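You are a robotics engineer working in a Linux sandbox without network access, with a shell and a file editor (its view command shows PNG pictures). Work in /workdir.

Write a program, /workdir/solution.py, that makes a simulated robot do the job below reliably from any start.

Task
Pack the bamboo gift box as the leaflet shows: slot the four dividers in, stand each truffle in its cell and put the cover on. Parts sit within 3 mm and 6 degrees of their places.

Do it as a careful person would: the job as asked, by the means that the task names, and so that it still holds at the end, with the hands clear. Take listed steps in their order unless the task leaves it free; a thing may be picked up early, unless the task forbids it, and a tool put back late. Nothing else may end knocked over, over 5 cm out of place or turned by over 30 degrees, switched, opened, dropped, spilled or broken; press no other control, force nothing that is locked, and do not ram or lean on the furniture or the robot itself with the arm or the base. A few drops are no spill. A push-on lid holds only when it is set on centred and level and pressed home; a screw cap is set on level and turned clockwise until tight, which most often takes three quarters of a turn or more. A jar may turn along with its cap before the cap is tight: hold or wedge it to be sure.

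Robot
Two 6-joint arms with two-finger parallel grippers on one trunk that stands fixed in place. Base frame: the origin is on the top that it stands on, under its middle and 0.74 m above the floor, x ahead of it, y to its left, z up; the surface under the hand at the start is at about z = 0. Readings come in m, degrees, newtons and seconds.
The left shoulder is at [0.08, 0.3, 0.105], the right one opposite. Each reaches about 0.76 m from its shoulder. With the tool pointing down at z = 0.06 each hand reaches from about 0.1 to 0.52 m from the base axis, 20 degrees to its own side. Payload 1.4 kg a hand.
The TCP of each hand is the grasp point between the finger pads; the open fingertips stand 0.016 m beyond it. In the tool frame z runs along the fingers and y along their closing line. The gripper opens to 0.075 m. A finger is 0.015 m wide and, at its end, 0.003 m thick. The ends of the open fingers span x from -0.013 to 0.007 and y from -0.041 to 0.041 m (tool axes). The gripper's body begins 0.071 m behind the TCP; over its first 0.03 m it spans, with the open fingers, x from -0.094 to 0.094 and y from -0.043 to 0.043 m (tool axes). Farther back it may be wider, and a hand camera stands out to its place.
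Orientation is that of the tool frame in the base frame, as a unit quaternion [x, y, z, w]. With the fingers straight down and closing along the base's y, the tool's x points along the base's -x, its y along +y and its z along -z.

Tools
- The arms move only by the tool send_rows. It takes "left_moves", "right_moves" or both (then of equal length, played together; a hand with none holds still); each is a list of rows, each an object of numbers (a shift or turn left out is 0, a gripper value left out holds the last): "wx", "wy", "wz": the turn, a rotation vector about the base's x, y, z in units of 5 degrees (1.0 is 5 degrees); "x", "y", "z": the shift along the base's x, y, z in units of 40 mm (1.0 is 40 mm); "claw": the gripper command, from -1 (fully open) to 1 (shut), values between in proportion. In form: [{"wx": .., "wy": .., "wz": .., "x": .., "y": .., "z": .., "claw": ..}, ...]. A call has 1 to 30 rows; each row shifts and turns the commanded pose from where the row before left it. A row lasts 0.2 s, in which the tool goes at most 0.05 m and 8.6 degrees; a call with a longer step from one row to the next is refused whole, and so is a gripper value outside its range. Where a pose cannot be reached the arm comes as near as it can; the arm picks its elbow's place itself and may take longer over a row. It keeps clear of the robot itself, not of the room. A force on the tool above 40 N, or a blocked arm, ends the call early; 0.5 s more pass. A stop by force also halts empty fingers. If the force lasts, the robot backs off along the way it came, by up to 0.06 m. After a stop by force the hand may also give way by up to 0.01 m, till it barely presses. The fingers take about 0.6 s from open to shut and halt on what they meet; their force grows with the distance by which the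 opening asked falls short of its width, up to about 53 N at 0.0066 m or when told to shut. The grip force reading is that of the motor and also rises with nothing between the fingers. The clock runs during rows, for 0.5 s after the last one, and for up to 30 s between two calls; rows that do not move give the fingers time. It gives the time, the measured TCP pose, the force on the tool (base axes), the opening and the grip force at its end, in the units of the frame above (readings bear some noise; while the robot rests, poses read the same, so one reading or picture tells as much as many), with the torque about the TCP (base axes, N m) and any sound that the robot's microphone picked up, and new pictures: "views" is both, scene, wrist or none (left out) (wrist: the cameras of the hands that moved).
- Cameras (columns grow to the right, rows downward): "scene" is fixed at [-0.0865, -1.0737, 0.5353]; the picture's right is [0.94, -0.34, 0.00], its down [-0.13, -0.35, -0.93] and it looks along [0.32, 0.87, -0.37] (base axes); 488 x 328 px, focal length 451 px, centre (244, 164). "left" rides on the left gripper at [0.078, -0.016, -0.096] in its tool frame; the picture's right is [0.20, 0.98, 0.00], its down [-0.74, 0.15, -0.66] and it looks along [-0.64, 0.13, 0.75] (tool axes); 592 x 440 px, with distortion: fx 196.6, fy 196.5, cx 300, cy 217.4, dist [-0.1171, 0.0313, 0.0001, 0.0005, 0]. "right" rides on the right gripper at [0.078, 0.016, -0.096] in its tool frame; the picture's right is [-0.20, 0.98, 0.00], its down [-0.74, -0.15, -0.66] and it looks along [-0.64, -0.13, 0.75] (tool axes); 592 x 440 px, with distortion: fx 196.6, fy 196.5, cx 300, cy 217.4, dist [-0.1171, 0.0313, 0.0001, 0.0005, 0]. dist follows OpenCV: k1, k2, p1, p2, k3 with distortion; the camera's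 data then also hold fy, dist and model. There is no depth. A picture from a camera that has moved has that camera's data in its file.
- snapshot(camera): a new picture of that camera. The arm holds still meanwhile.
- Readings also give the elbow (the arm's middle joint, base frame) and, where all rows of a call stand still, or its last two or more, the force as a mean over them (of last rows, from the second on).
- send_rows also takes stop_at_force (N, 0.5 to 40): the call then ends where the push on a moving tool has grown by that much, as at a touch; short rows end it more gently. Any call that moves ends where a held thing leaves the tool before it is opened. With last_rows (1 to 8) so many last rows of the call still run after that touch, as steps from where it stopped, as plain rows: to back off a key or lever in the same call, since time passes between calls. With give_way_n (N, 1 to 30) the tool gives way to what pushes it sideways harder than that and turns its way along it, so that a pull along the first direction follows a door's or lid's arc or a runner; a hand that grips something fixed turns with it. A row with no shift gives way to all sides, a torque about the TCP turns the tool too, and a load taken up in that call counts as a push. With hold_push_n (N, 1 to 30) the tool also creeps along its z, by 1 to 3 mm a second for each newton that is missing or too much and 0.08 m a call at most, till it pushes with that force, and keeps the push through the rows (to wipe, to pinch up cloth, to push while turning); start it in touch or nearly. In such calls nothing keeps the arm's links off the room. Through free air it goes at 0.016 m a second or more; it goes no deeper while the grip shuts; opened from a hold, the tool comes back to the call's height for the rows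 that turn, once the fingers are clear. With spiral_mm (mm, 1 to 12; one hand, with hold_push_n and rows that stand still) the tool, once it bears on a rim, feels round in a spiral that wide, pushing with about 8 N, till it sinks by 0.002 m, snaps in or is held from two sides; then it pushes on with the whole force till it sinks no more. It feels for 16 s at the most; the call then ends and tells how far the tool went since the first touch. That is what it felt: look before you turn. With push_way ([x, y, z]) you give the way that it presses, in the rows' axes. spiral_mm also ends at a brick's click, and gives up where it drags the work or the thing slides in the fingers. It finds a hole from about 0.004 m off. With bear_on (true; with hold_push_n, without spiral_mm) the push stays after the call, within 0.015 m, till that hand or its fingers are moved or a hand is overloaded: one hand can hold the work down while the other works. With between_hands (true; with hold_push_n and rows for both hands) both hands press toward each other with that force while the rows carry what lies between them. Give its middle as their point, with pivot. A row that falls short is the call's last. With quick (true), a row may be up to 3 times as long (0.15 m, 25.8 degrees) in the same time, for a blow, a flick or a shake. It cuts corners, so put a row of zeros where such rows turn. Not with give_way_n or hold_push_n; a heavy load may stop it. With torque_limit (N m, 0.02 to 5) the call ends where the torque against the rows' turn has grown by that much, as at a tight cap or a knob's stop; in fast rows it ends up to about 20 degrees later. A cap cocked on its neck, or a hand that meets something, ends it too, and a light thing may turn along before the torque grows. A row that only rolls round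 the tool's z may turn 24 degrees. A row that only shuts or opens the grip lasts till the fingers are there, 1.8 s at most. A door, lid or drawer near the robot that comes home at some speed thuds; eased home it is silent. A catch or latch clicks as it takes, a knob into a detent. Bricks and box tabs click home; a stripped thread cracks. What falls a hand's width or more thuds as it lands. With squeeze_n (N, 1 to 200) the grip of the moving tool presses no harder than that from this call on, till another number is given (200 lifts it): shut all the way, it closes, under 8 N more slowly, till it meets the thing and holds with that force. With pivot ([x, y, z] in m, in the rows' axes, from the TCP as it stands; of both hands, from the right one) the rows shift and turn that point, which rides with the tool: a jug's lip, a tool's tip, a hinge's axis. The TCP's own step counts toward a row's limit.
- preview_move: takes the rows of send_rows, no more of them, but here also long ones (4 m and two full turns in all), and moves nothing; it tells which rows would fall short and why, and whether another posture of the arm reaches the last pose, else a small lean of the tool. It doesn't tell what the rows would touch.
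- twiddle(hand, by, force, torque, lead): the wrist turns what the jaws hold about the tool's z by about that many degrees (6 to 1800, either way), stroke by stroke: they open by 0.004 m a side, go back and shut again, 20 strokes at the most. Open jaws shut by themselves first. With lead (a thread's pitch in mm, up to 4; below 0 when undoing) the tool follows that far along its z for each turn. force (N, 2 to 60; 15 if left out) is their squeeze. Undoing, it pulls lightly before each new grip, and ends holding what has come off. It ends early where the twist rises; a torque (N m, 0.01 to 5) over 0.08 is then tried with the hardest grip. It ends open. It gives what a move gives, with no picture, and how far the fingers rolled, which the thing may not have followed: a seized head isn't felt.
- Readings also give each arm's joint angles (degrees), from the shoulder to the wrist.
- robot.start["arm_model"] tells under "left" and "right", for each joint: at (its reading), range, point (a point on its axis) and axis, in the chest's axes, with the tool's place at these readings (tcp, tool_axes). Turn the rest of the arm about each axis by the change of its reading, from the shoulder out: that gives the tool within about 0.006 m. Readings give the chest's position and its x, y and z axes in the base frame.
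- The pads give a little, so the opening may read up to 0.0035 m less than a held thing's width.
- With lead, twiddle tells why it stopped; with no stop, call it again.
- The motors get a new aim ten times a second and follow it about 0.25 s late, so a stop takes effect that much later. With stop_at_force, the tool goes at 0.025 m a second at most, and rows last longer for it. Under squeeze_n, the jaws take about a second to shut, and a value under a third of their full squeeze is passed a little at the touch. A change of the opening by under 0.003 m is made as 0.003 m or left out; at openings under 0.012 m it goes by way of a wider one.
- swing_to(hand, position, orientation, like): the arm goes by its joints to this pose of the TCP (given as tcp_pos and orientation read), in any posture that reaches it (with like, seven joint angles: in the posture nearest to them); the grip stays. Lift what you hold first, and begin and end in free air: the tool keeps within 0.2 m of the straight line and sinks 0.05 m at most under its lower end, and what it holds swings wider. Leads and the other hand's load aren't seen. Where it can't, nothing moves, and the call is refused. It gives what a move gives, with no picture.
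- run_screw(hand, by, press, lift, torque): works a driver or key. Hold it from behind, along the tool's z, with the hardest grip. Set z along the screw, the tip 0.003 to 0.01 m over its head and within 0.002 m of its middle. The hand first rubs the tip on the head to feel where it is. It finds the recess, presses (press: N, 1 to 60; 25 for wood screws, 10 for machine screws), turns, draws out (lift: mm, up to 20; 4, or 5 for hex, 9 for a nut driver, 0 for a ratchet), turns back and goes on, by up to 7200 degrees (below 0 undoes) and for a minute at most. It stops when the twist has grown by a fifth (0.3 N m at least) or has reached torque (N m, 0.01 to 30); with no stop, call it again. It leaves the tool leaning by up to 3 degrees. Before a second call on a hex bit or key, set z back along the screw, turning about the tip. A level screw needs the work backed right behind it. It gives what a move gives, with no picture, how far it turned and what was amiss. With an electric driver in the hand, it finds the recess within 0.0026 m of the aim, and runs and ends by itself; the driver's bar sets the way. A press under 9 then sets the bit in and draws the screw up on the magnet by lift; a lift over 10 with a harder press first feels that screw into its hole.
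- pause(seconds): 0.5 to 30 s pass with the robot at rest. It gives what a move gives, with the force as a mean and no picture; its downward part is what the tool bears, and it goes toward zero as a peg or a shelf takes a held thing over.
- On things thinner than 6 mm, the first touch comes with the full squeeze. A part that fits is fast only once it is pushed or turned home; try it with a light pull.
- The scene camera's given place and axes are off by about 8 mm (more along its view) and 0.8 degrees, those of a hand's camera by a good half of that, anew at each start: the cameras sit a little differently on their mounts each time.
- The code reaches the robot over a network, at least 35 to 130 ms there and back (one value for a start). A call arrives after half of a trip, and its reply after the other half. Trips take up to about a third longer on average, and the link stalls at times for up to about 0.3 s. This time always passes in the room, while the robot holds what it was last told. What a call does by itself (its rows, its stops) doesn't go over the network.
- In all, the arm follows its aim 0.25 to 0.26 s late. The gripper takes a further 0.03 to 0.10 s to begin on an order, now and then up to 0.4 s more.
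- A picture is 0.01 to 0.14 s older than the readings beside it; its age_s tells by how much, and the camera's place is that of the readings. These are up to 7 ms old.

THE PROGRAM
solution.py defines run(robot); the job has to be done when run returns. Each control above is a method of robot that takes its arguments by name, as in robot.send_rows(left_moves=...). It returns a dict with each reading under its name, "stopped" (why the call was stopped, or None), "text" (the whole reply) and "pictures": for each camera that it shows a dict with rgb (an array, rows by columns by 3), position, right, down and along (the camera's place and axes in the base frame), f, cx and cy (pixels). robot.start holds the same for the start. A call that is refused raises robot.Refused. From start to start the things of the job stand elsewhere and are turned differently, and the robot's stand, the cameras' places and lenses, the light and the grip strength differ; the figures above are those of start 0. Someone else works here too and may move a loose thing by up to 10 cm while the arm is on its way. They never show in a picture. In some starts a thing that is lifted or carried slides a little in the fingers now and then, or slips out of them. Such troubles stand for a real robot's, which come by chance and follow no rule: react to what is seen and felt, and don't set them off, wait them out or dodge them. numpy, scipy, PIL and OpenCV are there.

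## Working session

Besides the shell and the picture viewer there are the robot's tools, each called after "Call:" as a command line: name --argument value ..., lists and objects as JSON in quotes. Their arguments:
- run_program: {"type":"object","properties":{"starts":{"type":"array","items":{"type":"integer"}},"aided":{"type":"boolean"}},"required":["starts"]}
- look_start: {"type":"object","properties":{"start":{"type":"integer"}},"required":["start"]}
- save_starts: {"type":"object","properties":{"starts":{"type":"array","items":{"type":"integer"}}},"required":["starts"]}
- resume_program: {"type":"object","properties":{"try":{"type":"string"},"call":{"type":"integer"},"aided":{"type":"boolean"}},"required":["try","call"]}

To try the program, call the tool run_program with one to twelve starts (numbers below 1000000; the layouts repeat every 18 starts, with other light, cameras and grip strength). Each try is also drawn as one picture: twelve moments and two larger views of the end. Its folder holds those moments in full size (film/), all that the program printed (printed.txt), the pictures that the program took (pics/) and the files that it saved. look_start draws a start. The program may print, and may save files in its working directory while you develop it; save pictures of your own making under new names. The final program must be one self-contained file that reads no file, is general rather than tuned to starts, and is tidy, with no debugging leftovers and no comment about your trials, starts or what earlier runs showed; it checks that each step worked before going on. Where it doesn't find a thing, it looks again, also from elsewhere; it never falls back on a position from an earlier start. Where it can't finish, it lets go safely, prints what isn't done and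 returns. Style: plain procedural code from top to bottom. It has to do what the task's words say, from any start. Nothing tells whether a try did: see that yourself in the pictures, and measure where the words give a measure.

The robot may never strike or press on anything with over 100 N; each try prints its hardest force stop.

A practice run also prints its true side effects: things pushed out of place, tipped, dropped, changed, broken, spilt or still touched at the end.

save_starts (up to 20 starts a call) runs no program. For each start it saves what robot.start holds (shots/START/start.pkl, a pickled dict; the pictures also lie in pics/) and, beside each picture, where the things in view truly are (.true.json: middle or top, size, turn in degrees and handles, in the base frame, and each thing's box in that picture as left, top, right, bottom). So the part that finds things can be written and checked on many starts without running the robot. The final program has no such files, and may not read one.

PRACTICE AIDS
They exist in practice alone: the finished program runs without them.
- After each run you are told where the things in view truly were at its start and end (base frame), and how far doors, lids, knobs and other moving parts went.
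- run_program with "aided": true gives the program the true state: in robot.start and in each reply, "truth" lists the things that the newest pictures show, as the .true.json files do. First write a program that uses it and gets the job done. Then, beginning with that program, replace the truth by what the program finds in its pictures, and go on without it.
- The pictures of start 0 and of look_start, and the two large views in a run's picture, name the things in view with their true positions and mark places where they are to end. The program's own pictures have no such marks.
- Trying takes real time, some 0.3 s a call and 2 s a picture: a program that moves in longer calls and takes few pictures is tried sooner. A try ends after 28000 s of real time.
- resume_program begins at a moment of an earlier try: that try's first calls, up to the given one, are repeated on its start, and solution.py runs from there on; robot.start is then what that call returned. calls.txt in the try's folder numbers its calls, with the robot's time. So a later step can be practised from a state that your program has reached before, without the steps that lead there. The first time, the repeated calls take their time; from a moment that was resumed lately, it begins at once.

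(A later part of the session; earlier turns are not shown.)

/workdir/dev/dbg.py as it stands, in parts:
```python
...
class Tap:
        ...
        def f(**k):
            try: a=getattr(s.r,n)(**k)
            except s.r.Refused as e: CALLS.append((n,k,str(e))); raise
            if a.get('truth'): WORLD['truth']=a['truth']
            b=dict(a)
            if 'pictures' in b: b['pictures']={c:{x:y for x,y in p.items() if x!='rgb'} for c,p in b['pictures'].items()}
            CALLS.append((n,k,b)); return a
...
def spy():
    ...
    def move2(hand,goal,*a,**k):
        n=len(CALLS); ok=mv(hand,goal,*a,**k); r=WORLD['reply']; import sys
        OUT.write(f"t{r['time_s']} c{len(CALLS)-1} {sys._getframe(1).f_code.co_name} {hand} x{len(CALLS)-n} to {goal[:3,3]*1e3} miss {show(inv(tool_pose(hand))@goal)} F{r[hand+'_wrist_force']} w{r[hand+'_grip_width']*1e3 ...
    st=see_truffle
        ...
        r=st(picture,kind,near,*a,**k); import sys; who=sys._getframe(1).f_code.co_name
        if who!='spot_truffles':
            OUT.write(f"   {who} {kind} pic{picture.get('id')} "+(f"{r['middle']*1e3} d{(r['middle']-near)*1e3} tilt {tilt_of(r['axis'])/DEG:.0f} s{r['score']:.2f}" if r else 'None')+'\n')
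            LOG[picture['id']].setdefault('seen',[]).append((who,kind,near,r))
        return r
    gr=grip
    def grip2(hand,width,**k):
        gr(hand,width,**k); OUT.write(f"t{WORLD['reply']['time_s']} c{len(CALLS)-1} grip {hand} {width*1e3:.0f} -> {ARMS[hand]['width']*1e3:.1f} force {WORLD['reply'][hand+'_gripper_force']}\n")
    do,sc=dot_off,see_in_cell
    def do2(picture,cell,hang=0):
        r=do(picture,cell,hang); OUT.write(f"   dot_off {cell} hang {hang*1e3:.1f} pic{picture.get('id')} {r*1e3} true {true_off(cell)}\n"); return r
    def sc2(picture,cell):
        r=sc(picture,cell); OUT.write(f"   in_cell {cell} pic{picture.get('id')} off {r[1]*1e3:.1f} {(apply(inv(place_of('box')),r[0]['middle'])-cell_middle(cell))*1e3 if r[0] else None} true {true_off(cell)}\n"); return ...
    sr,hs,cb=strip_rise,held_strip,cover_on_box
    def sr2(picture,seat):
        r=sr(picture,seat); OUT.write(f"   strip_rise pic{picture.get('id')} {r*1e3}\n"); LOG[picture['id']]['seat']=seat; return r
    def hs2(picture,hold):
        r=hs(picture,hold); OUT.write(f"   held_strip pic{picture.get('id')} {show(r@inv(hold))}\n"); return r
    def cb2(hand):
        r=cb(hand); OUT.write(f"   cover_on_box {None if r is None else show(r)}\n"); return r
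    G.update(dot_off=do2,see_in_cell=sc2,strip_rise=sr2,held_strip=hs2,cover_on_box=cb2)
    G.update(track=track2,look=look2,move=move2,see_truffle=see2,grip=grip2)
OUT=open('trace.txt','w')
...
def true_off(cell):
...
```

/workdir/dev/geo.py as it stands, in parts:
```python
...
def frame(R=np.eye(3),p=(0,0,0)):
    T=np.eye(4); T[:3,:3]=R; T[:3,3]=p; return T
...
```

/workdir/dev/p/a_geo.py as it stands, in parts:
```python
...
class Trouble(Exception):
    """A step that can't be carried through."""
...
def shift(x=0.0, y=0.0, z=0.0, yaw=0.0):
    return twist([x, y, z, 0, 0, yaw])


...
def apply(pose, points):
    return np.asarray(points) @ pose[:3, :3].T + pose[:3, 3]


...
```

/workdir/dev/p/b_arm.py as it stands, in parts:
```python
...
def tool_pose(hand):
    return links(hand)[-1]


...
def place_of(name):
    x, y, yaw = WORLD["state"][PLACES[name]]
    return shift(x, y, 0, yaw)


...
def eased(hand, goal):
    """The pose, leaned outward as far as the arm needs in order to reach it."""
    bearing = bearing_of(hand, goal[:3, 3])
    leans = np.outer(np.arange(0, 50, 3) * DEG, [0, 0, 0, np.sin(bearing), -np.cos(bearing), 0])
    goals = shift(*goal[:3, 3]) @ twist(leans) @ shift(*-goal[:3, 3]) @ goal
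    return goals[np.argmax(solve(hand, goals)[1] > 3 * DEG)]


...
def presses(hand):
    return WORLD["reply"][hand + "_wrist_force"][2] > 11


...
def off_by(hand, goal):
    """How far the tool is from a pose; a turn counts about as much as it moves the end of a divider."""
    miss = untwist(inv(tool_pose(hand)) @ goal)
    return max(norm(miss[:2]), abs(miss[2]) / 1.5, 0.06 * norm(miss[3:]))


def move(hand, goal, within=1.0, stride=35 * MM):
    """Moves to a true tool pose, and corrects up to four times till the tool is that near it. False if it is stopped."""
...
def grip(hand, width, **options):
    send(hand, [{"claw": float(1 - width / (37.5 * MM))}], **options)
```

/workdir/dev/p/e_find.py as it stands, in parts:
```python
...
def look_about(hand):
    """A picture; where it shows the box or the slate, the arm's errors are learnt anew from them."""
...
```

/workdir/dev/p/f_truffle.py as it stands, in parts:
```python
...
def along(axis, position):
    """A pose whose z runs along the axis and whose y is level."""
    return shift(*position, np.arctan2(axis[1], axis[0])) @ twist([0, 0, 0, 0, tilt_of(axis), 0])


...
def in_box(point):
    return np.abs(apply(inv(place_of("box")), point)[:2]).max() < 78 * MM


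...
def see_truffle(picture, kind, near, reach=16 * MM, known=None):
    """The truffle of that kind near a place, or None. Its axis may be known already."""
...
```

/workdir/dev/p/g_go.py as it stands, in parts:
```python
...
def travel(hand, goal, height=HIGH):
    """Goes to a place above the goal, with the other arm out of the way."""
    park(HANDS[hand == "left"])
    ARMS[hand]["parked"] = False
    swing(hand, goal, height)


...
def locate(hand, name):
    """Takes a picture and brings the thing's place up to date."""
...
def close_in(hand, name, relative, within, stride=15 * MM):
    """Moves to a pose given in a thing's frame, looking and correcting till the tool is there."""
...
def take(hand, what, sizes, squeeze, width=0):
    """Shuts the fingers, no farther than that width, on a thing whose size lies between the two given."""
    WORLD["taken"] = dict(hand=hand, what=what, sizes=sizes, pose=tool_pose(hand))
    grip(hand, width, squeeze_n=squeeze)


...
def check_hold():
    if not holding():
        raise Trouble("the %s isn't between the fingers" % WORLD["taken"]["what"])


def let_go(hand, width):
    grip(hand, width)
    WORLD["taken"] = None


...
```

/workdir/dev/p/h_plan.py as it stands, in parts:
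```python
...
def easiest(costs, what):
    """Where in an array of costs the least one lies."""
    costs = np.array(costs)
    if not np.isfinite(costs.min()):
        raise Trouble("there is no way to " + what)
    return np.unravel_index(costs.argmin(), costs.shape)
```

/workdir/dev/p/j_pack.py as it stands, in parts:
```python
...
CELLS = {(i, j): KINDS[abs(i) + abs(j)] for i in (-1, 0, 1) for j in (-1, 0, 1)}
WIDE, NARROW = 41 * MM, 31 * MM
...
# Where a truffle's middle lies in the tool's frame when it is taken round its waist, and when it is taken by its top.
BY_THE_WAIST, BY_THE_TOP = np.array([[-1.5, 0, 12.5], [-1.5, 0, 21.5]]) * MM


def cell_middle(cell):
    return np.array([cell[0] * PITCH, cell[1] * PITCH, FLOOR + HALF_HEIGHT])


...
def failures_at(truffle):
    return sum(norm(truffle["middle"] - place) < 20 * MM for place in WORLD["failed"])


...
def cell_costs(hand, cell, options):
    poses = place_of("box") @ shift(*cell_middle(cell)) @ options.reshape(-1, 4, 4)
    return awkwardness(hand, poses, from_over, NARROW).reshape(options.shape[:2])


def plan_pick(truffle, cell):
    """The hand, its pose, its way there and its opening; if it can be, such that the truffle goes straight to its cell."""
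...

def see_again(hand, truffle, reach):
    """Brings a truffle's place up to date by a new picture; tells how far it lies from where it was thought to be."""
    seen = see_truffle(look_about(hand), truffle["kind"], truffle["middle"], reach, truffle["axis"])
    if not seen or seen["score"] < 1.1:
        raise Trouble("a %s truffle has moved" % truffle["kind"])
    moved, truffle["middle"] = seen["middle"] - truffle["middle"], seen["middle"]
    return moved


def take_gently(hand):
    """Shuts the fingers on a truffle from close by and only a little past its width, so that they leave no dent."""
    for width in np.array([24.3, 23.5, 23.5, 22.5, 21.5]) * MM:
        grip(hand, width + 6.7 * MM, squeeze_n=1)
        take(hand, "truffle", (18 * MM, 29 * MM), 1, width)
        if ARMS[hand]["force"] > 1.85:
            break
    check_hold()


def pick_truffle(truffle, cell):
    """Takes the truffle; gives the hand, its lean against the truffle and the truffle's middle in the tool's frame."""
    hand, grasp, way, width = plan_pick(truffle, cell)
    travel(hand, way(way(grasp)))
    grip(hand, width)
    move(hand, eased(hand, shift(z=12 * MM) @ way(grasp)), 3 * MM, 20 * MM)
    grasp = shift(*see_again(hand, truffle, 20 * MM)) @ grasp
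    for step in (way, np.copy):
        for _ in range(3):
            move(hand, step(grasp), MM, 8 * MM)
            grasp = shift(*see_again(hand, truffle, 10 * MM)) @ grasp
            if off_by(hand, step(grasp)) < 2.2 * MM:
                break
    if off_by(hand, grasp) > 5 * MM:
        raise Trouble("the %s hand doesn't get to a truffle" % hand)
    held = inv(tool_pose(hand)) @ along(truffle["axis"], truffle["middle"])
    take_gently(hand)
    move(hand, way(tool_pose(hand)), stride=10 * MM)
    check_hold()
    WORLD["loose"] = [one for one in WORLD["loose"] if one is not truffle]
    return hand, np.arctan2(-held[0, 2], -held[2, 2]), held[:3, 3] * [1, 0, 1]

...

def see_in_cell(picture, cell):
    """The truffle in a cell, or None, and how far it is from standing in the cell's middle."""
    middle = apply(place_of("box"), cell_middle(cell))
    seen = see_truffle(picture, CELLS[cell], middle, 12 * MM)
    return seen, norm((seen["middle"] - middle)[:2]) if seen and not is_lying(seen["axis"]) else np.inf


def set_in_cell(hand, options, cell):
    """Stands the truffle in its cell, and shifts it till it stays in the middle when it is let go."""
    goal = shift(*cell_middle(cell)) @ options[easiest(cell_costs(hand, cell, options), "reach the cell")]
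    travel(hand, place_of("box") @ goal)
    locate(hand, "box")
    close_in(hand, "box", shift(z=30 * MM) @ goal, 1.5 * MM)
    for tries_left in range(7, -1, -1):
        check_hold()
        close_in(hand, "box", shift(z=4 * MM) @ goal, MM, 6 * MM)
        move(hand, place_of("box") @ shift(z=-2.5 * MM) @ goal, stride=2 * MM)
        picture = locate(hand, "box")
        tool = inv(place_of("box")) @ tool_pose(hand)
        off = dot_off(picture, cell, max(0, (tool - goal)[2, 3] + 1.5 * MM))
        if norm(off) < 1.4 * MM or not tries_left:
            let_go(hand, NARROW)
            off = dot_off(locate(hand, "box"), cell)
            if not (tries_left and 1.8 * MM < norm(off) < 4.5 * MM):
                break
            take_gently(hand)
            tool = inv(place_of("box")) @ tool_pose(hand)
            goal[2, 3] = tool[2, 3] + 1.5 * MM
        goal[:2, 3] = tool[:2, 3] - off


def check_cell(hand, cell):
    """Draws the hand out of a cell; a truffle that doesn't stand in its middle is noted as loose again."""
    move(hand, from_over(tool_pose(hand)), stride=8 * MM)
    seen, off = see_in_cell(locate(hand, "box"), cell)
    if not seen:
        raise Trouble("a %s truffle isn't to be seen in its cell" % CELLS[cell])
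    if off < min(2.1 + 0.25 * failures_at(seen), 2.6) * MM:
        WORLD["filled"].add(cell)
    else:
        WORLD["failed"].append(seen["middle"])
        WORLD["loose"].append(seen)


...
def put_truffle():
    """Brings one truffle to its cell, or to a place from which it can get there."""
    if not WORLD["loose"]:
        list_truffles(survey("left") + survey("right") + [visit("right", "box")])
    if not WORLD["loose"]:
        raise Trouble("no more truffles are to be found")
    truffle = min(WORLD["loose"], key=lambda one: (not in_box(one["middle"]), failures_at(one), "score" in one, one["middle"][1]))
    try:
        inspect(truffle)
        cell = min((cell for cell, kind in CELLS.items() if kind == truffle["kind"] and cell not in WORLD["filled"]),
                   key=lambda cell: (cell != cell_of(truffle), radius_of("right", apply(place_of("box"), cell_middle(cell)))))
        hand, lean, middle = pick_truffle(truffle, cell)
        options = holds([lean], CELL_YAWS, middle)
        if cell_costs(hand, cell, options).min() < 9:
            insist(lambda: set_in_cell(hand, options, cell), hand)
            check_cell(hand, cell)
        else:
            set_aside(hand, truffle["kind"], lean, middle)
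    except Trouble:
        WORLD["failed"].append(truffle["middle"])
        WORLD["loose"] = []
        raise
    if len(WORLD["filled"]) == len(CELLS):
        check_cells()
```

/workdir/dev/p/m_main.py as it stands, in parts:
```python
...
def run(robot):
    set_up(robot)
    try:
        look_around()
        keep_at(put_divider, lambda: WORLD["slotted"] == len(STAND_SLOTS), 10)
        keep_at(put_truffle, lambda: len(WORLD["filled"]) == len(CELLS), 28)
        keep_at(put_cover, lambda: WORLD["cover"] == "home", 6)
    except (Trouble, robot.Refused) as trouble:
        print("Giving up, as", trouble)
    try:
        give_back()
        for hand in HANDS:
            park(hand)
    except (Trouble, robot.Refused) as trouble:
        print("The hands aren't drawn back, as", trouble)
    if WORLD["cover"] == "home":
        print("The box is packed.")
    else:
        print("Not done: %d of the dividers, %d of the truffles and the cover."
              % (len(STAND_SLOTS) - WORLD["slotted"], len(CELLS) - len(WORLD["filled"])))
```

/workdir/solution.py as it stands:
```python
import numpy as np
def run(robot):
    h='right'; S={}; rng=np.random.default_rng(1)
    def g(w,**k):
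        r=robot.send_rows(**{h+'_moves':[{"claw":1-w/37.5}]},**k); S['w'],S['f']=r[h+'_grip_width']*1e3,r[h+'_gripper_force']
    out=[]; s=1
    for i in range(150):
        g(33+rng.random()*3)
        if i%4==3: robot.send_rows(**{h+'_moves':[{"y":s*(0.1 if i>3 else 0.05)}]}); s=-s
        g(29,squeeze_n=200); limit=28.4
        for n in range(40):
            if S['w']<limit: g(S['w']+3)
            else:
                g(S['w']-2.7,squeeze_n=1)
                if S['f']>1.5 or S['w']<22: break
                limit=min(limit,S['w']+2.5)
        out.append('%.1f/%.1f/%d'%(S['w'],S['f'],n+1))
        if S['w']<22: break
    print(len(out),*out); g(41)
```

```bash
cd /workdir; grep -vE 'track n|swing|slot_in|rise |close_in' runs/029_start3/trace.txt | awk '/c492 grip/{f=1} f' | grep -E 'in_cell|>>>|see_again|inspect|dot_off|set_in_cell|set_aside' | cut -c1-150 | head -120; cat runs/037_start3/printed.txt | cut -c1-1200
```

```text
t581.2 c505 set_in_cell right x1 to [361.3 -20.4  32.7] miss [-0.5 -0.4  0.7  0.2 -0.2 -0.1] F[0.9, 1.5, 1.6] w24.8  
   dot_off (0, 0) hang 0.2 pic151 [-0.1 -0.7] true [-0. -1.  1.] tilt 0
   dot_off (0, 0) hang 0.0 pic152 [-0.  -3.1] true [-0.1 -3.   0. ] tilt 0
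t588.1 c514 set_in_cell right x1 to [360.5 -19.3  29.4] miss [-1.3 -0.4  0.2  0.2 -0.1  0. ] F[4.3, 3.4, 4.2] w24.5  
   dot_off (0, 0) hang 0.0 pic154 [-1.1 -2.3] true [-1. -2.  0.] tilt 0
t592.5 c520 set_in_cell right x1 to [360.6 -18.7  29.4] miss [ 0.5  0.2 -0.5  0.1  0.1  0. ] F[3.3, 3.9, 5.6] w24.5  
   dot_off (0, 0) hang 0.0 pic157 [-0.2  0.3] true [0. 1. 0.] tilt 0
   dot_off (0, 0) hang 0.0 pic158 [-0.2  0.2] true [0. 1. 0.] tilt 0
   see_in_cell pink pic159 [361.3 -16.9  22. ] d[ 0.4  0.5 -0. ] tilt 0 s2.04
   in_cell (0, 0) pic159 off 0.7 [ 0.4  0.5 -0. ] true [0. 1. 0.] tilt 0
   inspect dark pic160 [ 481.2 -232.7   14. ] d[2.4 0.6 0. ] tilt 0 s2.02
   see_again dark pic161 [ 481.  -231.4   14. ] d[-0.2  1.3  0. ] tilt 0 s2.06
   see_again dark pic162 [ 481.2 -231.2   14. ] d[0.2 0.2 0. ] tilt 0 s2.05
   see_again dark pic163 [ 481.5 -231.1   14. ] d[0.3 0.1 0. ] tilt 0 s1.97
t631.9 c556 set_in_cell right x1 to [310.6  30.2  33.1] miss [ 0.3 -0.7  0.6 -0.1  0.   0.1] F[0.8, 0.5, 2.2] w24.5  
   dot_off (-1, 1) hang 0.0 pic168 [ 4.8 -0.7] true [ 2.8 -1.2  0. ] tilt 0
t637.0 c562 set_in_cell right x1 to [305.1  31.4  33.1] miss [ 0.6 -0.3  1.5  0.1  0.  -0.1] F[2.5, 1.7, 1.1] w24.5  
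>>> Trying again, as the top of a dark truffle isn't to be seen in its cell
t653.0 c578 set_in_cell right x1 to [310.1  30.3  33.1] miss [ 0.  -0.5  0.2 -0.1 -0.1 -0. ] F[3.5, 2.3, 5.6] w24.5  
   dot_off (-1, 1) hang 0.0 pic176 [ 4.1 -0.4] true [ 1.8 -0.2  0. ] tilt 0
t659.2 c586 set_in_cell right x1 to [304.6  31.8  33.1] miss [-1.2  1.   0.2  0.  -0.1  0.2] F[1.9, -0.7, 0.8] w24.5  
   dot_off (-1, 1) hang 0.0 pic179 [-1.6 -0.9] true [-4.2 -1.1  0. ] tilt 0
t664.2 c592 set_in_cell right x1 to [304.7  32.2  33.1] miss [ 0.3 -0.2  1.7  0.2  0.2  0. ] F[0.7, 2.1, 0.6] w24.5  
>>> Trying again, as the top of a dark truffle isn't to be seen in its cell
t681.6 c610 set_in_cell right x1 to [310.1  30.8  33.1] miss [-0.7 -0.7  0.4 -0.1  0.1  0. ] F[2.3, 1.6, 0.4] w24.5  
>>> Starting a step afresh, as the top of a dark truffle isn't to be seen in its cell
   inspect white pic203 [ 208.4 -142.4   14. ] d[0.9 0.8 0. ] tilt 0 s1.51
   see_again white pic204 [ 209.  -142.3   14. ] d[0.6 0.1 0. ] tilt 0 s1.54
   see_again white pic205 [ 209.  -142.3   14. ] d[-0. -0.  0.] tilt 0 s1.41
   see_again white pic206 [ 208.  -142.4   14. ] d[-0.9 -0.1  0. ] tilt 0 s1.55
t772.5 c679 set_in_cell right x1 to [361.3 -65.1  32.3] miss [-0.1  0.3  0.6 -0.1 -0.  -0.1] F[1.4, 0.7, 4.0] w25.0  
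   dot_off (0, -1) hang 0.0 pic211 [ 0.6 -0.3] true [ 0.1 -0.   0. ] tilt 0
   dot_off (0, -1) hang 0.0 pic212 [ 0.6 -0.1] true [ 0.1 -0.   0. ] tilt 0
   see_in_cell white pic213 [363.  -65.6  22. ] d[ 0.7 -0.2 -0. ] tilt 0 s1.95
   in_cell (0, -1) pic213 off 0.7 [ 0.7 -0.2 -0. ] true [ 0.1 -0.   0. ] tilt 0
   inspect white pic214 [133.8  28.2  14. ] d[-0.6  0.6  0. ] tilt 0 s1.36
   inspect dark pic214 [196.6  33.   14. ] d[ 1.1 -2.3  0. ] tilt 0 s2.04
   see_again white pic215 [134.5  28.3  14. ] d[0.6 0.1 0. ] tilt 0 s1.53
   see_again white pic216 [133.6  28.3  14. ] d[-0.9 -0.   0. ] tilt 0 s1.51
   see_again white pic217 [132.9  28.3  14. ] d[-0.6 -0.   0. ] tilt 0 s1.30
t812.1 c715 set_in_cell left x1 to [357.5  31.7  31.4] miss [ 1.   1.2  2.5 -0.2  0.2  0. ] F[0.5, -0.1, 2.1] w25.0  
   dot_off (0, 1) hang 2.4 pic223 [ 2.1 -0.6] true [-0.2 -1.   4. ] tilt 1
t817.3 c722 set_in_cell left x1 to [356.   31.2  31.4] miss [-1.2 -1.3 -0.3  0.  -0.2 -0. ] F[5.0, -3.8, 2.4] w25.0  
   dot_off (0, 1) hang 0.0 pic226 [9.  0.3] true [-4.1  1.1  0. ] tilt 0
t833.8 c743 set_in_cell left x1 to [340.1  32.6  31.4] miss [ 1.4  0.5  2.2 -0.3  0.3 -0.4] F[2.6, 0.7, 2.4] w25.0  
   dot_off (0, 1) hang 1.8 pic232 [-8.5  0.6] true [-9.4  0.6  3. ] tilt 2
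t850.1 c763 set_in_cell left x1 to [351.2  33.1  31.4] miss [ 0.1  1.   1.  -0.1  0.2 -0.2] F[0.7, -0.5, 1.9] w25.0  
   dot_off (0, 1) hang 0.3 pic237 [10.   5.2] true [-0.4  0.1  2. ] tilt 3
t855.5 c770 set_in_cell left x1 to [340.8  26.9  31.4] miss [ 1.4  1.3  0.8 -0.1  0.6 -0. ] F[2.6, -1.7, 0.8] w25.0  
   dot_off (0, 1) hang 0.5 pic240 [-8.4 -6. ] true [-9.8 -6.4  2. ] tilt 2
t860.9 c777 set_in_cell left x1 to [351.8  33.2  31.4] miss [-0.4  0.4 -0.1 -0.1  0.  -0. ] F[0.4, -0.4, 2.5] w25.0  
   dot_off (0, 1) hang 0.0 pic243 [10.3  0.9] true [-1.4  0.1  1. ] tilt 2
t877.5 c798 set_in_cell left x1 to [336.7  31.4  31.4] miss [ 1.4  1.4  0.5 -0.3  0.3  0.3] F[5.7, -4.0, 1.6] w25.0  
   dot_off (0, 1) hang 0.0 pic249 [-8.3 -2.5] true [-10.7  -1.1   1. ] tilt 4
t889.6 c814 set_in_cell left x1 to [348.2  34.5  31.4] miss [-0.2 -1.   0.   0.1 -0.2  0.1] F[-3.9, 2.8, 0.6] w25.0  
   dot_off (0, 1) hang 0.0 pic255 [10.2  2.8] true [-2.4  2.3  0. ] tilt 2
   dot_off (0, 1) hang 0.0 pic256 [ 9.6 -1.9] true [-2.4  2.3  0. ] tilt 0
   see_in_cell white pic257 [350.1  36.6  22. ] d[-2.1  1.8  0. ] tilt 0 s1.89
   in_cell (0, 1) pic257 off 2.7 [-1.9  1.9  0. ] true [-2.4  2.3  0. ] tilt 0
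   inspect white pic258 [349.9  35.3  22. ] d[-0.2 -1.3  0. ] tilt 0 s2.05
   see_again white pic259 [349.8  35.1  22. ] d[-0.1 -0.2  0. ] tilt 0 s1.94
   see_again white pic260 [349.5  34.9  22. ] d[-0.3 -0.3 -0. ] tilt 0 s1.96
   see_again white pic261 [349.7  35.   22. ] d[0.1 0.1 0. ] tilt 0 s1.58
t917.6 c845 set_in_cell left x1 to [351.2  33.9  31. ] miss [ 0.4  1.3  2.3 -0.2  0.3  0.1] F[-0.4, -0.1, 2.9] w24.5  
   dot_off (0, 1) hang 1.8 pic265 [9.6 0.7] true [0.4 0.1 0. ] tilt 0
t924.0 c854 set_in_cell left x1 to [340.9  30.7  31. ] miss [ 0.2 -0.2  1.3 -0.1  0.1  0. ] F[4.4, -1.9, 4.0] w24.5  
   dot_off (0, 1) hang 1.1 pic269 [-10.4  -1.7] true [-9.7 -1.2  0. ] tilt 0
t929.4 c860 set_in_cell left x1 to [351.2  33.2  31. ] miss [ 0.8  0.9  1.6 -0.1 -0.  -0. ] F[1.9, -2.2, 4.3] w24.5  
   dot_off (0, 1) hang 0.8 pic271 [ 0.5 -1.2] true [0.4 0.1 0. ] tilt 0
   dot_off (0, 1) hang 0.0 pic272 [ 1.  -0.9] true [0.4 0.1 0. ] tilt 0
   see_in_cell white pic273 [353.   33.3  22. ] d[ 1.1 -0.7  0. ] tilt 0 s1.99
   in_cell (0, 1) pic273 off 1.3 [ 1.1 -0.7  0. ] true [0.4 0.1 0. ] tilt 0
   inspect dark pic274 [196.4  32.7  14. ] d[-0.2 -0.4 -0. ] tilt 0 s2.09
   see_again dark pic275 [196.3  32.8  14. ] d[-0.1  0.1  0. ] tilt 0 s2.07
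   see_again dark pic276 [196.6  33.4  14. ] d[0.3 0.5 0. ] tilt 0 s2.07
   see_again dark pic277 [197.3  34.5  14. ] d[0.7 1.1 0. ] tilt 0 s1.96
t963.1 c896 set_in_cell left x1 to [303.8  33.   31.8] miss [ 0.2 -0.5  0.9  0.   0.2  0.1] F[-0.5, -0.2, 1.1] w24.5  
   dot_off (-1, 1) hang 0.0 pic283 [ 0.7 -0.4] true [ 1.3 -0.6  1. ] tilt 0
   dot_off (-1, 1) hang 0.0 pic284 [ 1.3 -0.7] true [ 1.2 -1.5  0. ] tilt 0
   see_in_cell dark pic285 [305.1  30.3  22. ] d[ 1.4 -1.3  0. ] tilt 0 s1.88
   in_cell (-1, 1) pic285 off 1.9 [ 1.3 -1.4  0. ] true [ 1.2 -1.5  0. ] tilt 0
   inspect dark pic286 [ 298.4 -312.4   20. ] d[ 0.1 -1.3  0. ] tilt 0 s1.90
   see_again dark pic287 [ 298.6 -312.3   20. ] d[0.2 0.1 0. ] tilt 0 s1.80
   see_again dark pic288 [ 298.4 -312.7   20. ] d[-0.3 -0.4  0. ] tilt 0 s1.78
   see_again dark pic289 [ 298.5 -312.4   20. ] d[0.2 0.3 0. ] tilt 0 s1.58
>>> Starting a step afresh, as the truffle isn't between the fingers
   inspect white pic305 [ 171.1 -296.3   14. ] d[-0.9 -0.4  0. ] tilt 0 s1.52
   see_again white pic306 [ 171.9 -297.1   14. ] d[ 0.8 -0.8 -0. ] tilt 0 s1.48
   see_again white pic307 [ 171.6 -297.5   14. ] d[-0.3 -0.4  0. ] tilt 0 s1.47
   see_again white pic308 [ 171.6 -297.9   14. ] d[ 0.  -0.3 -0. ] tilt 0 s1.52
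t1091.1 c1011 set_in_cell right x1 to [401.  -10.6  31.2] miss [-1.2  1.1  0.3 -0.1 -0.4  0. ] F[6.2, 3.2, 4.1] w24.8  
   dot_off (1, 0) hang 0.0 pic313 [ 7.2 -3.7] true [-3.9 -0.1  0. ] tilt 0
t1096.3 c1018 set_in_cell right x1 to [391.9  -8.4  31.2] miss [ 0.8 -0.8  0.4  0.2  0.4 -0.2] F[-5.1, -5.3, -1.4] w24.8  
   dot_off (1, 0) hang 0.1 pic316 [-8.8  3. ] true [-10.6   4.3   2. ] tilt 1
t1102.5 c1026 set_in_cell right x1 to [402.7 -11.1  31.2] miss [ 1.4 -0.4  1.2  0.3  0.2 -0.2] F[-1.6, -0.6, -0.1] w24.8  
   dot_off (1, 0) hang 1.3 pic319 [1.  0.8] true [-0.8  1.6  3. ] tilt 1
   dot_off (1, 0) hang 0.0 pic320 [3.1 3.4] true [3.4 3.4 0. ] tilt 0
   see_in_cell white pic321 [408.9  -7.7  22. ] d[ 3.1  3.6 -0. ] tilt 0 s1.89
   in_cell (1, 0) pic321 off 4.8 [ 3.4  3.4 -0. ] true [3.4 3.4 0. ] tilt 0
   inspect white pic322 [408.1  -6.8  22. ] d[-0.8  0.9 -0. ] tilt 0 s2.07
   see_again white pic323 [410.4  -5.1  22. ] d[2.3 1.8 0. ] tilt 0 s1.78
   see_again white pic324 [411.2  -4.   22. ] d[ 0.8  1.1 -0. ] tilt 0 s1.60
   see_again white pic325 [410.1  -5.3  22. ] d[-1.1 -1.3  0. ] tilt 0 s1.72
   see_again white pic326 None
>>> Starting a step afresh, as a white truffle has moved
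   inspect white pic342 [409.8  -7.1  22. ] d[ 0.1  0.  -0. ] tilt 0 s2.07
   see_again white pic343 [412.3  -4.3  22. ] d[ 2.5  2.9 -0. ] tilt 0 s1.73
   see_again white pic344 [410.1  -5.   22. ] d[-2.2 -0.8  0. ] tilt 0 s1.74
   see_again white pic345 [409.7  -5.6  22. ] d[-0.4 -0.5  0. ] tilt 0 s1.75
   see_again white pic346 None
>>> Starting a step afresh, as a white truffle has moved
   inspect white pic362 [409.7  -6.6  22. ] d[1.2 0.7 0. ] tilt 0 s2.05
   see_again white pic363 [412.   -4.6  22. ] d[2.3 2.  0. ] tilt 0 s1.73
   see_again white pic364 [411.9  -4.   22. ] d[-0.1  0.6  0. ] tilt 0 s1.72
   see_again white pic365 None
>>> Starting a step afresh, as a white truffle has moved
   inspect white pic381 None
   inspect dark pic381 [ 483.2 -230.2   14. ] d[-0.2  0.8  0. ] tilt 0 s2.04
>>> Starting a step afresh, as a white truffle isn't where it was
   inspect white pic397 [410.2  -6.8  22. ] d[ 1.2  0.9 -0. ] tilt 0 s2.06
150 24.8/2.0/5 25.0/2.2/1 24.8/2.7/3 25.0/2.1/5 24.8/1.8/7 25.0/1.7/1 24.8/2.6/3 25.0/1.8/1 25.3/1.7/3 24.8/2.0/3 24.8/2.6/5 24.5/2.8/3 25.0/2.0/1 25.3/1.9/1 24.8/2.4/5 24.5/3.1/3 24.5/2.8/3 25.3/1.6/7 24.8/2.1/5 25.0/1.6/1 24.8/2.6/3 24.8/2.8/9 25.0/1.6/1 24.8/3.1/3 25.0/2.3/1 25.3/1.6/1 24.8/2.7/3 24.5/3.1/5 25.0/1.8/1 25.0/1.8/3 24.8/2.0/5 25.0/2.0/1 24.8/1.8/5 24.8/2.7/5 25.0/1.7/1 24.8/2.3/3 24.5/2.3/3 24.5/2.5/11 24.5/2.8/11 25.0/2.1/3 24.5/2.9/3 25.0/1.6/1 24.8/2.1/7 25.0/1.6/1 24.8/2.6/3 24.8/2.8/7 25.0/1.6/1 24.8/2.5/3 25.0/1.9/1 24.5/2.5/3 25.0/1.6/3 24.8/2.4/3 25.0/1.7/1 24.8/2.6/3 24.5/3.0/3 24.5/2.1/7 25.0/1.6/1 24.5/2.5/3 25.0/1.9/1 24.5/2.1/3 25.0/1.9/3 24.8/2.5/3 25.0/1.9/1 24.8/2.5/3 24.5/2.7/3 25.0/1.7/5 24.8/2.6/3 24.5/2.5/9 24.5/3.5/5 25.0/2.1/3 24.5/2.3/5 25.0/2.1/1 24.5/2.8/3 24.5/3.0/3 24.5/3.3/7 24.5/2.9/5 25.0/2.6/3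 24.8/1.7/5 24.5/2.4/3 24.5/3.3/3 25.0/2.1/3 24.5/2.2/3 24.5/2.5/7 25.0/1.8/1 24.8/3.0/3 25.3/1.6/5 24.8/2.6/3 25.0/1.9/1 24.8/2.6/3 25.0/1.6/7 24.8/2.5/3 24.8/3.0/5 25.0/1.7/1 24.5/2.3/3 24.5/3.0/3 25.0/1.6/5 24.5/2.6/3 24.5/3.2/3 24.5/3.1/7 24.5/3.1/11 25.0/1.9/1 24.8/2.0/7 25.0/1.8/11 24.8/2.3/7 25.0/1.8/1 24.8/2.6/3 25.0/1.7/1 24.8/1.9/5 25.0
```

```bash
cd /workdir/dev; cp -r p p_bak1; python - <<'EOF'
s=open('p/j_pack.py').read()
a=s.index('def see_again'); b=s.index('def see_in_cell')
s=s[:a]+'''def see_again(hand, truffle, reach):
    """Brings a truffle's place up to date by a new picture, if it shows well there; one in the box goes with the box."""
    if in_box(truffle["middle"]):
        local = apply(inv(place_of("box")), truffle["middle"])
        locate(hand, "box")
        truffle["middle"] = apply(place_of("box"), local)
        return True
    seen = see_truffle(look_about(hand), truffle["kind"], truffle["middle"], reach, truffle["axis"])
    if seen and seen["score"] > 1.1:
        truffle["middle"] = seen["middle"]
    return seen is not None


def take_gently(hand):
    """The fingers shut in hops of 3 to 4 mm and open by 3 mm; going to and fro, they creep up on a truffle and leave no dent."""
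    arm, start = ARMS[hand], 28.4 * MM
    take(hand, "truffle", (20 * MM, 29 * MM), 200, 29 * MM)
    for _ in range(60):
        if arm["width"] < start:
            grip(hand, arm["width"] + 3 * MM)
            continue
        grip(hand, arm["width"] - 2.7 * MM, squeeze_n=1)
        if arm["force"] > 1.5 or arm["width"] < 20.5 * MM:
            break
        start = min(start, arm["width"] + 2.5 * MM)
    check_hold()


def pick_truffle(truffle, cell):
    """Takes the truffle; gives the hand, its lean against the truffle and the truffle's middle in the tool's frame."""
    hand, grasp, way, width = plan_pick(truffle, cell)
    hold = shift(*-truffle["middle"]) @ grasp
    travel(hand, way(way(grasp)))
    grip(hand, width)
    move(hand, eased(hand, shift(z=12 * MM) @ way(grasp)), 3 * MM, 20 * MM)
    sightings = see_again(hand, truffle, 20 * MM)
    for step, reach in ((way(hold), 10 * MM), (hold, 5 * MM)):
        for _ in range(3):
            move(hand, shift(*truffle["middle"]) @ step, MM, 8 * MM)
            sightings += see_again(hand, truffle, reach)
            if off_by(hand, shift(*truffle["middle"]) @ step) < 2 * MM:
                break
        if not sightings:
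            raise Trouble("a %s truffle has moved" % truffle["kind"])
        if off_by(hand, shift(*truffle["middle"]) @ step) > 5 * MM:
            raise Trouble("the %s hand doesn't get to a truffle" % hand)
    held = inv(tool_pose(hand)) @ along(truffle["axis"], truffle["middle"] + (not in_box(truffle["middle"])) * SLACK * UP)
    take_gently(hand)
    move(hand, way(tool_pose(hand)), stride=10 * MM)
    check_hold()
    WORLD["loose"] = [one for one in WORLD["loose"] if one is not truffle]
    return hand, np.arctan2(-held[0, 2], -held[2, 2]), held[:3, 3] * [1, 0, 1]


'''+s[b:]
a=s.index('def set_in_cell'); b=s.index('def check_cell')
s=s[:a]+'''def set_in_cell(hand, options, cell):
    """Lowers the truffle till it bears on the floor, again if that is off the cell's middle, and lets it go."""
    goal = shift(*cell_middle(cell) - SLACK * UP) @ options[easiest(cell_costs(hand, cell, options), "reach the cell")]
    travel(hand, place_of("box") @ goal)
    locate(hand, "box")
    close_in(hand, "box", shift(z=32 * MM) @ goal, 1.5 * MM)
    lead = np.zeros(3)
    for allowed in np.array([1.2, 1.4, 1.6, 1.9, 2.2]) * MM:
        check_hold()
        close_in(hand, "box", shift(*lead + 6 * MM * UP) @ goal, 1.2 * MM, 6 * MM)
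        for deeper in (0, MM, 2 * MM):
            move(hand, place_of("box") @ shift(*lead - deeper * UP) @ goal, stride=2 * MM)
            if (tool_pose(hand) - goal)[2, 3] < 1.3 * MM or presses(hand):
                break
        locate(hand, "box")
        miss = (goal - inv(place_of("box")) @ tool_pose(hand))[:3, 3] * [1, 1, 0]
        if norm(miss) < allowed:
            break
        lead += miss / 2
    let_go(hand, NARROW)


'''+s[b:]
s=s.replace('''BY_THE_WAIST, BY_THE_TOP = np.array([[-1.5, 0, 12.5], [-1.5, 0, 21.5]]) * MM
''','''BY_THE_WAIST, BY_THE_TOP = np.array([[-1.5, 0, 13.5], [-1.5, 0, 21.5]]) * MM
# Heights are known to about this much at the box, and to twice as much elsewhere.
SLACK = 2 * MM
''')
s=s.replace('''        WORLD["failed"].append(truffle["middle"])
        WORLD["loose"] = []
''','''        if failures_at(truffle) or not any(one is truffle and one["score"] for one in WORLD["loose"]):
            WORLD["loose"] = []
        WORLD["failed"].append(truffle["middle"])
''')
open('p/j_pack.py','w').write(s)
s=open('p/m_main.py').read().replace('len(CELLS), 28)','len(CELLS), 40)'); open('p/m_main.py','w').write(s)
s=open('dbg.py').read()
a=s.index('    do,sc=dot_off'); b=s.index('    def sc2')
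s=s[:a]+'''    sc,lg=see_in_cell,let_go
    def lg2(hand,width):
        import sys; f=sys._getframe(1)
        if f.f_code.co_name=='set_in_cell':
            v=f.f_locals; OUT.write(f"   release {hand} {v['cell']} tool-goal {(inv(place_of('box'))@tool_pose(hand)-v['goal'])[:3,3]*1e3} allowed {v['allowed']*1e3:.1f} xaxis {v['goal'][:3,0].round(2)} true {true_off(v['cell'])}\\n")
        lg(hand,width)
'''+s[b:]
s=s.replace('dot_off=do2,','let_go=lg2,')
s=s.replace("w{r[hand+'_grip_width']*1e3:.1f} ","w{r[hand+'_grip_width']*1e3:.1f}/{r[hand+'_gripper_force']} ")
open('dbg.py','w').write(s)
EOF
./mk dbg e8; wc -l ../solution.py; python -c "import ast;ast.parse(open('/workdir/solution.py').read())"
```

```text
1838 ../solution.py
```

```bash
cd /workdir/dev; sed -i 's/one is truffle and one\["score"\] for/one is truffle and one.get("score") for/' p/j_pack.py; ./mk dbg e8
```

```text
(no output)
```

Call:
run_program --starts '[3,4]' --aided true

```text
start 3: the program ran to its end; ended at 903 s after 765 calls; force stops 0; side effects: none; picture: runs/038_start3/film.png
truly, at the start (base frame, m): bamboo gift box middle [0.354, -0.019, 0.013], turned -89.0 degrees; notched divider middle [0.231, 0.199, 0.021], turned -98.0 degrees; notched divider middle [0.267, 0.194, 0.021], turned -98.0 degrees; notched divider middle [0.302, 0.189, 0.021], turned -98.0 degrees; notched divider middle [0.338, 0.184, 0.021], turned -98.0 degrees; dark chocolate truffle middle [0.47, -0.234, 0.014], turned 48.0 degrees; dark chocolate truffle middle [0.189, 0.033, 0.014], turned 21.0 degrees; dark chocolate truffle middle [0.328, -0.381, 0.013], turned -160.0 degrees; dark chocolate truffle middle [0.282, -0.313, 0.02], turned 46.0 degrees; white chocolate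 truffle middle [0.125, 0.029, 0.014], turned -109.0 degrees; white chocolate truffle middle [0.16, -0.295, 0.014], turned 8.0 degrees; white chocolate truffle middle [0.409, -0.409, 0.014], turned 22.0 degrees; white chocolate truffle middle [0.199, -0.142, 0.014], turned 12.0 degrees; pink chocolate truffle middle [0.281, -0.257, 0.02], turned -131.0 degrees; clear box cover middle [0.569, 0.282, 0.03], turned -57.0 degrees; slate board middle [0.333, -0.27, 0.003], turned -90.0 degrees
truly, at the end (base frame, m): bamboo gift box middle [0.354, -0.018, 0.013], turned -89.0 degrees; notched divider middle [0.354, -0.042, 0.017], turned 1.0 degrees; notched divider middle [0.354, 0.007, 0.017], turned 1.0 degrees; notched divider middle [0.379, -0.017, 0.017], turned -89.0 degrees; notched divider middle [0.33, -0.018, 0.017], turned -89.0 degrees; dark chocolate truffle middle [0.404, -0.065, 0.022], turned -133.0 degrees; dark chocolate truffle middle [0.402, 0.03, 0.022], turned 156.0 degrees; dark chocolate truffle middle [0.305, -0.067, 0.022], turned -13.0 degrees; dark chocolate truffle middle [0.305, 0.03, 0.022], turned 46.0 degrees; white chocolate truffle middle [0.353, 0.031, 0.022], turned -33.0 degrees; white chocolate truffle middle [0.401, -0.018, 0.022], turned 39.0 degrees; white chocolate truffle middle [0.305, -0.019, 0.022], turned 130.0 degrees; white chocolate truffle middle [0.354, -0.067, 0.022], turned -30.0 degrees; pink chocolate truffle middle [0.354, -0.019, 0.022], turned -55.0 degrees; clear box cover middle [0.355, -0.017, 0.038], turned -89.0 degrees; slate board middle [0.333, -0.27, 0.003], turned -90.0 degrees
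Starting a step afresh, as the right hand doesn't get to a truffle
The box is packed.
done 4 9 home calls 766 pics 196 cpu 141

start 4: the program ran to its end; ended at 862 s after 699 calls; force stops 0; side effects: none; picture: runs/038_start4/film.png
truly, at the start (base frame, m): bamboo gift box middle [0.323, 0.081, 0.013], turned -89.0 degrees; notched divider middle [0.225, 0.321, 0.021], turned -94.0 degrees; notched divider middle [0.261, 0.319, 0.021], turned -94.0 degrees; notched divider middle [0.297, 0.316, 0.021], turned -94.0 degrees; notched divider middle [0.333, 0.314, 0.021], turned -94.0 degrees; dark chocolate truffle middle [0.461, 0.044, 0.014], turned 67.0 degrees; dark chocolate truffle middle [0.404, -0.067, 0.014], turned -96.0 degrees; dark chocolate truffle middle [0.447, 0.149, 0.014], turned 149.0 degrees; dark chocolate truffle middle [0.159, 0.016, 0.014], turned 40.0 degrees; white chocolate truffle middle [0.213, -0.176, 0.02], turned -133.0 degrees; white chocolate truffle middle [0.309, -0.29, 0.02], turned -139.0 degrees; white chocolate truffle middle [0.343, -0.045, 0.014], turned -93.0 degrees; pink chocolate truffle middle [0.47, -0.021, 0.014], turned -24.0 degrees; clear box cover middle [0.533, 0.431, 0.03], turned 179.0 degrees; divider stand middle [0.279, 0.318, 0.01], turned -94.0 degrees; slate board middle [0.278, -0.215, 0.003], turned -103.0 degrees
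truly, at the end (base frame, m): bamboo gift box middle [0.323, 0.081, 0.013], turned -89.0 degrees; notched divider middle [0.323, 0.057, 0.017], turned -179.0 degrees; notched divider middle [0.322, 0.106, 0.017], turned -179.0 degrees; notched divider middle [0.348, 0.082, 0.017], turned 91.0 degrees; notched divider middle [0.298, 0.081, 0.017], turned 91.0 degrees; dark chocolate truffle middle [0.273, 0.129, 0.022], turned -9.0 degrees; dark chocolate truffle middle [0.276, 0.032, 0.022], turned -5.0 degrees; dark chocolate truffle middle [0.371, 0.131, 0.022], turned 165.0 degrees; dark chocolate truffle middle [0.373, 0.033, 0.022], turned 115.0 degrees; white chocolate truffle middle [0.373, 0.081, 0.022], turned -73.0 degrees; white chocolate truffle middle [0.323, 0.033, 0.022], turned 135.0 degrees; white chocolate truffle middle [0.321, 0.131, 0.022], turned -106.0 degrees; white chocolate truffle middle [0.272, 0.08, 0.022], turned 47.0 degrees; pink chocolate truffle middle [0.323, 0.082, 0.022], turned 38.0 degrees; clear box cover middle [0.323, 0.08, 0.038], turned 1.0 degrees; divider stand middle [0.281, 0.318, 0.01], turned -94.0 degrees
Starting a step afresh, as a divider is neither in the stand nor in its slots
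The box is packed.
done 4 9 home calls 700 pics 191 cpu 138
```

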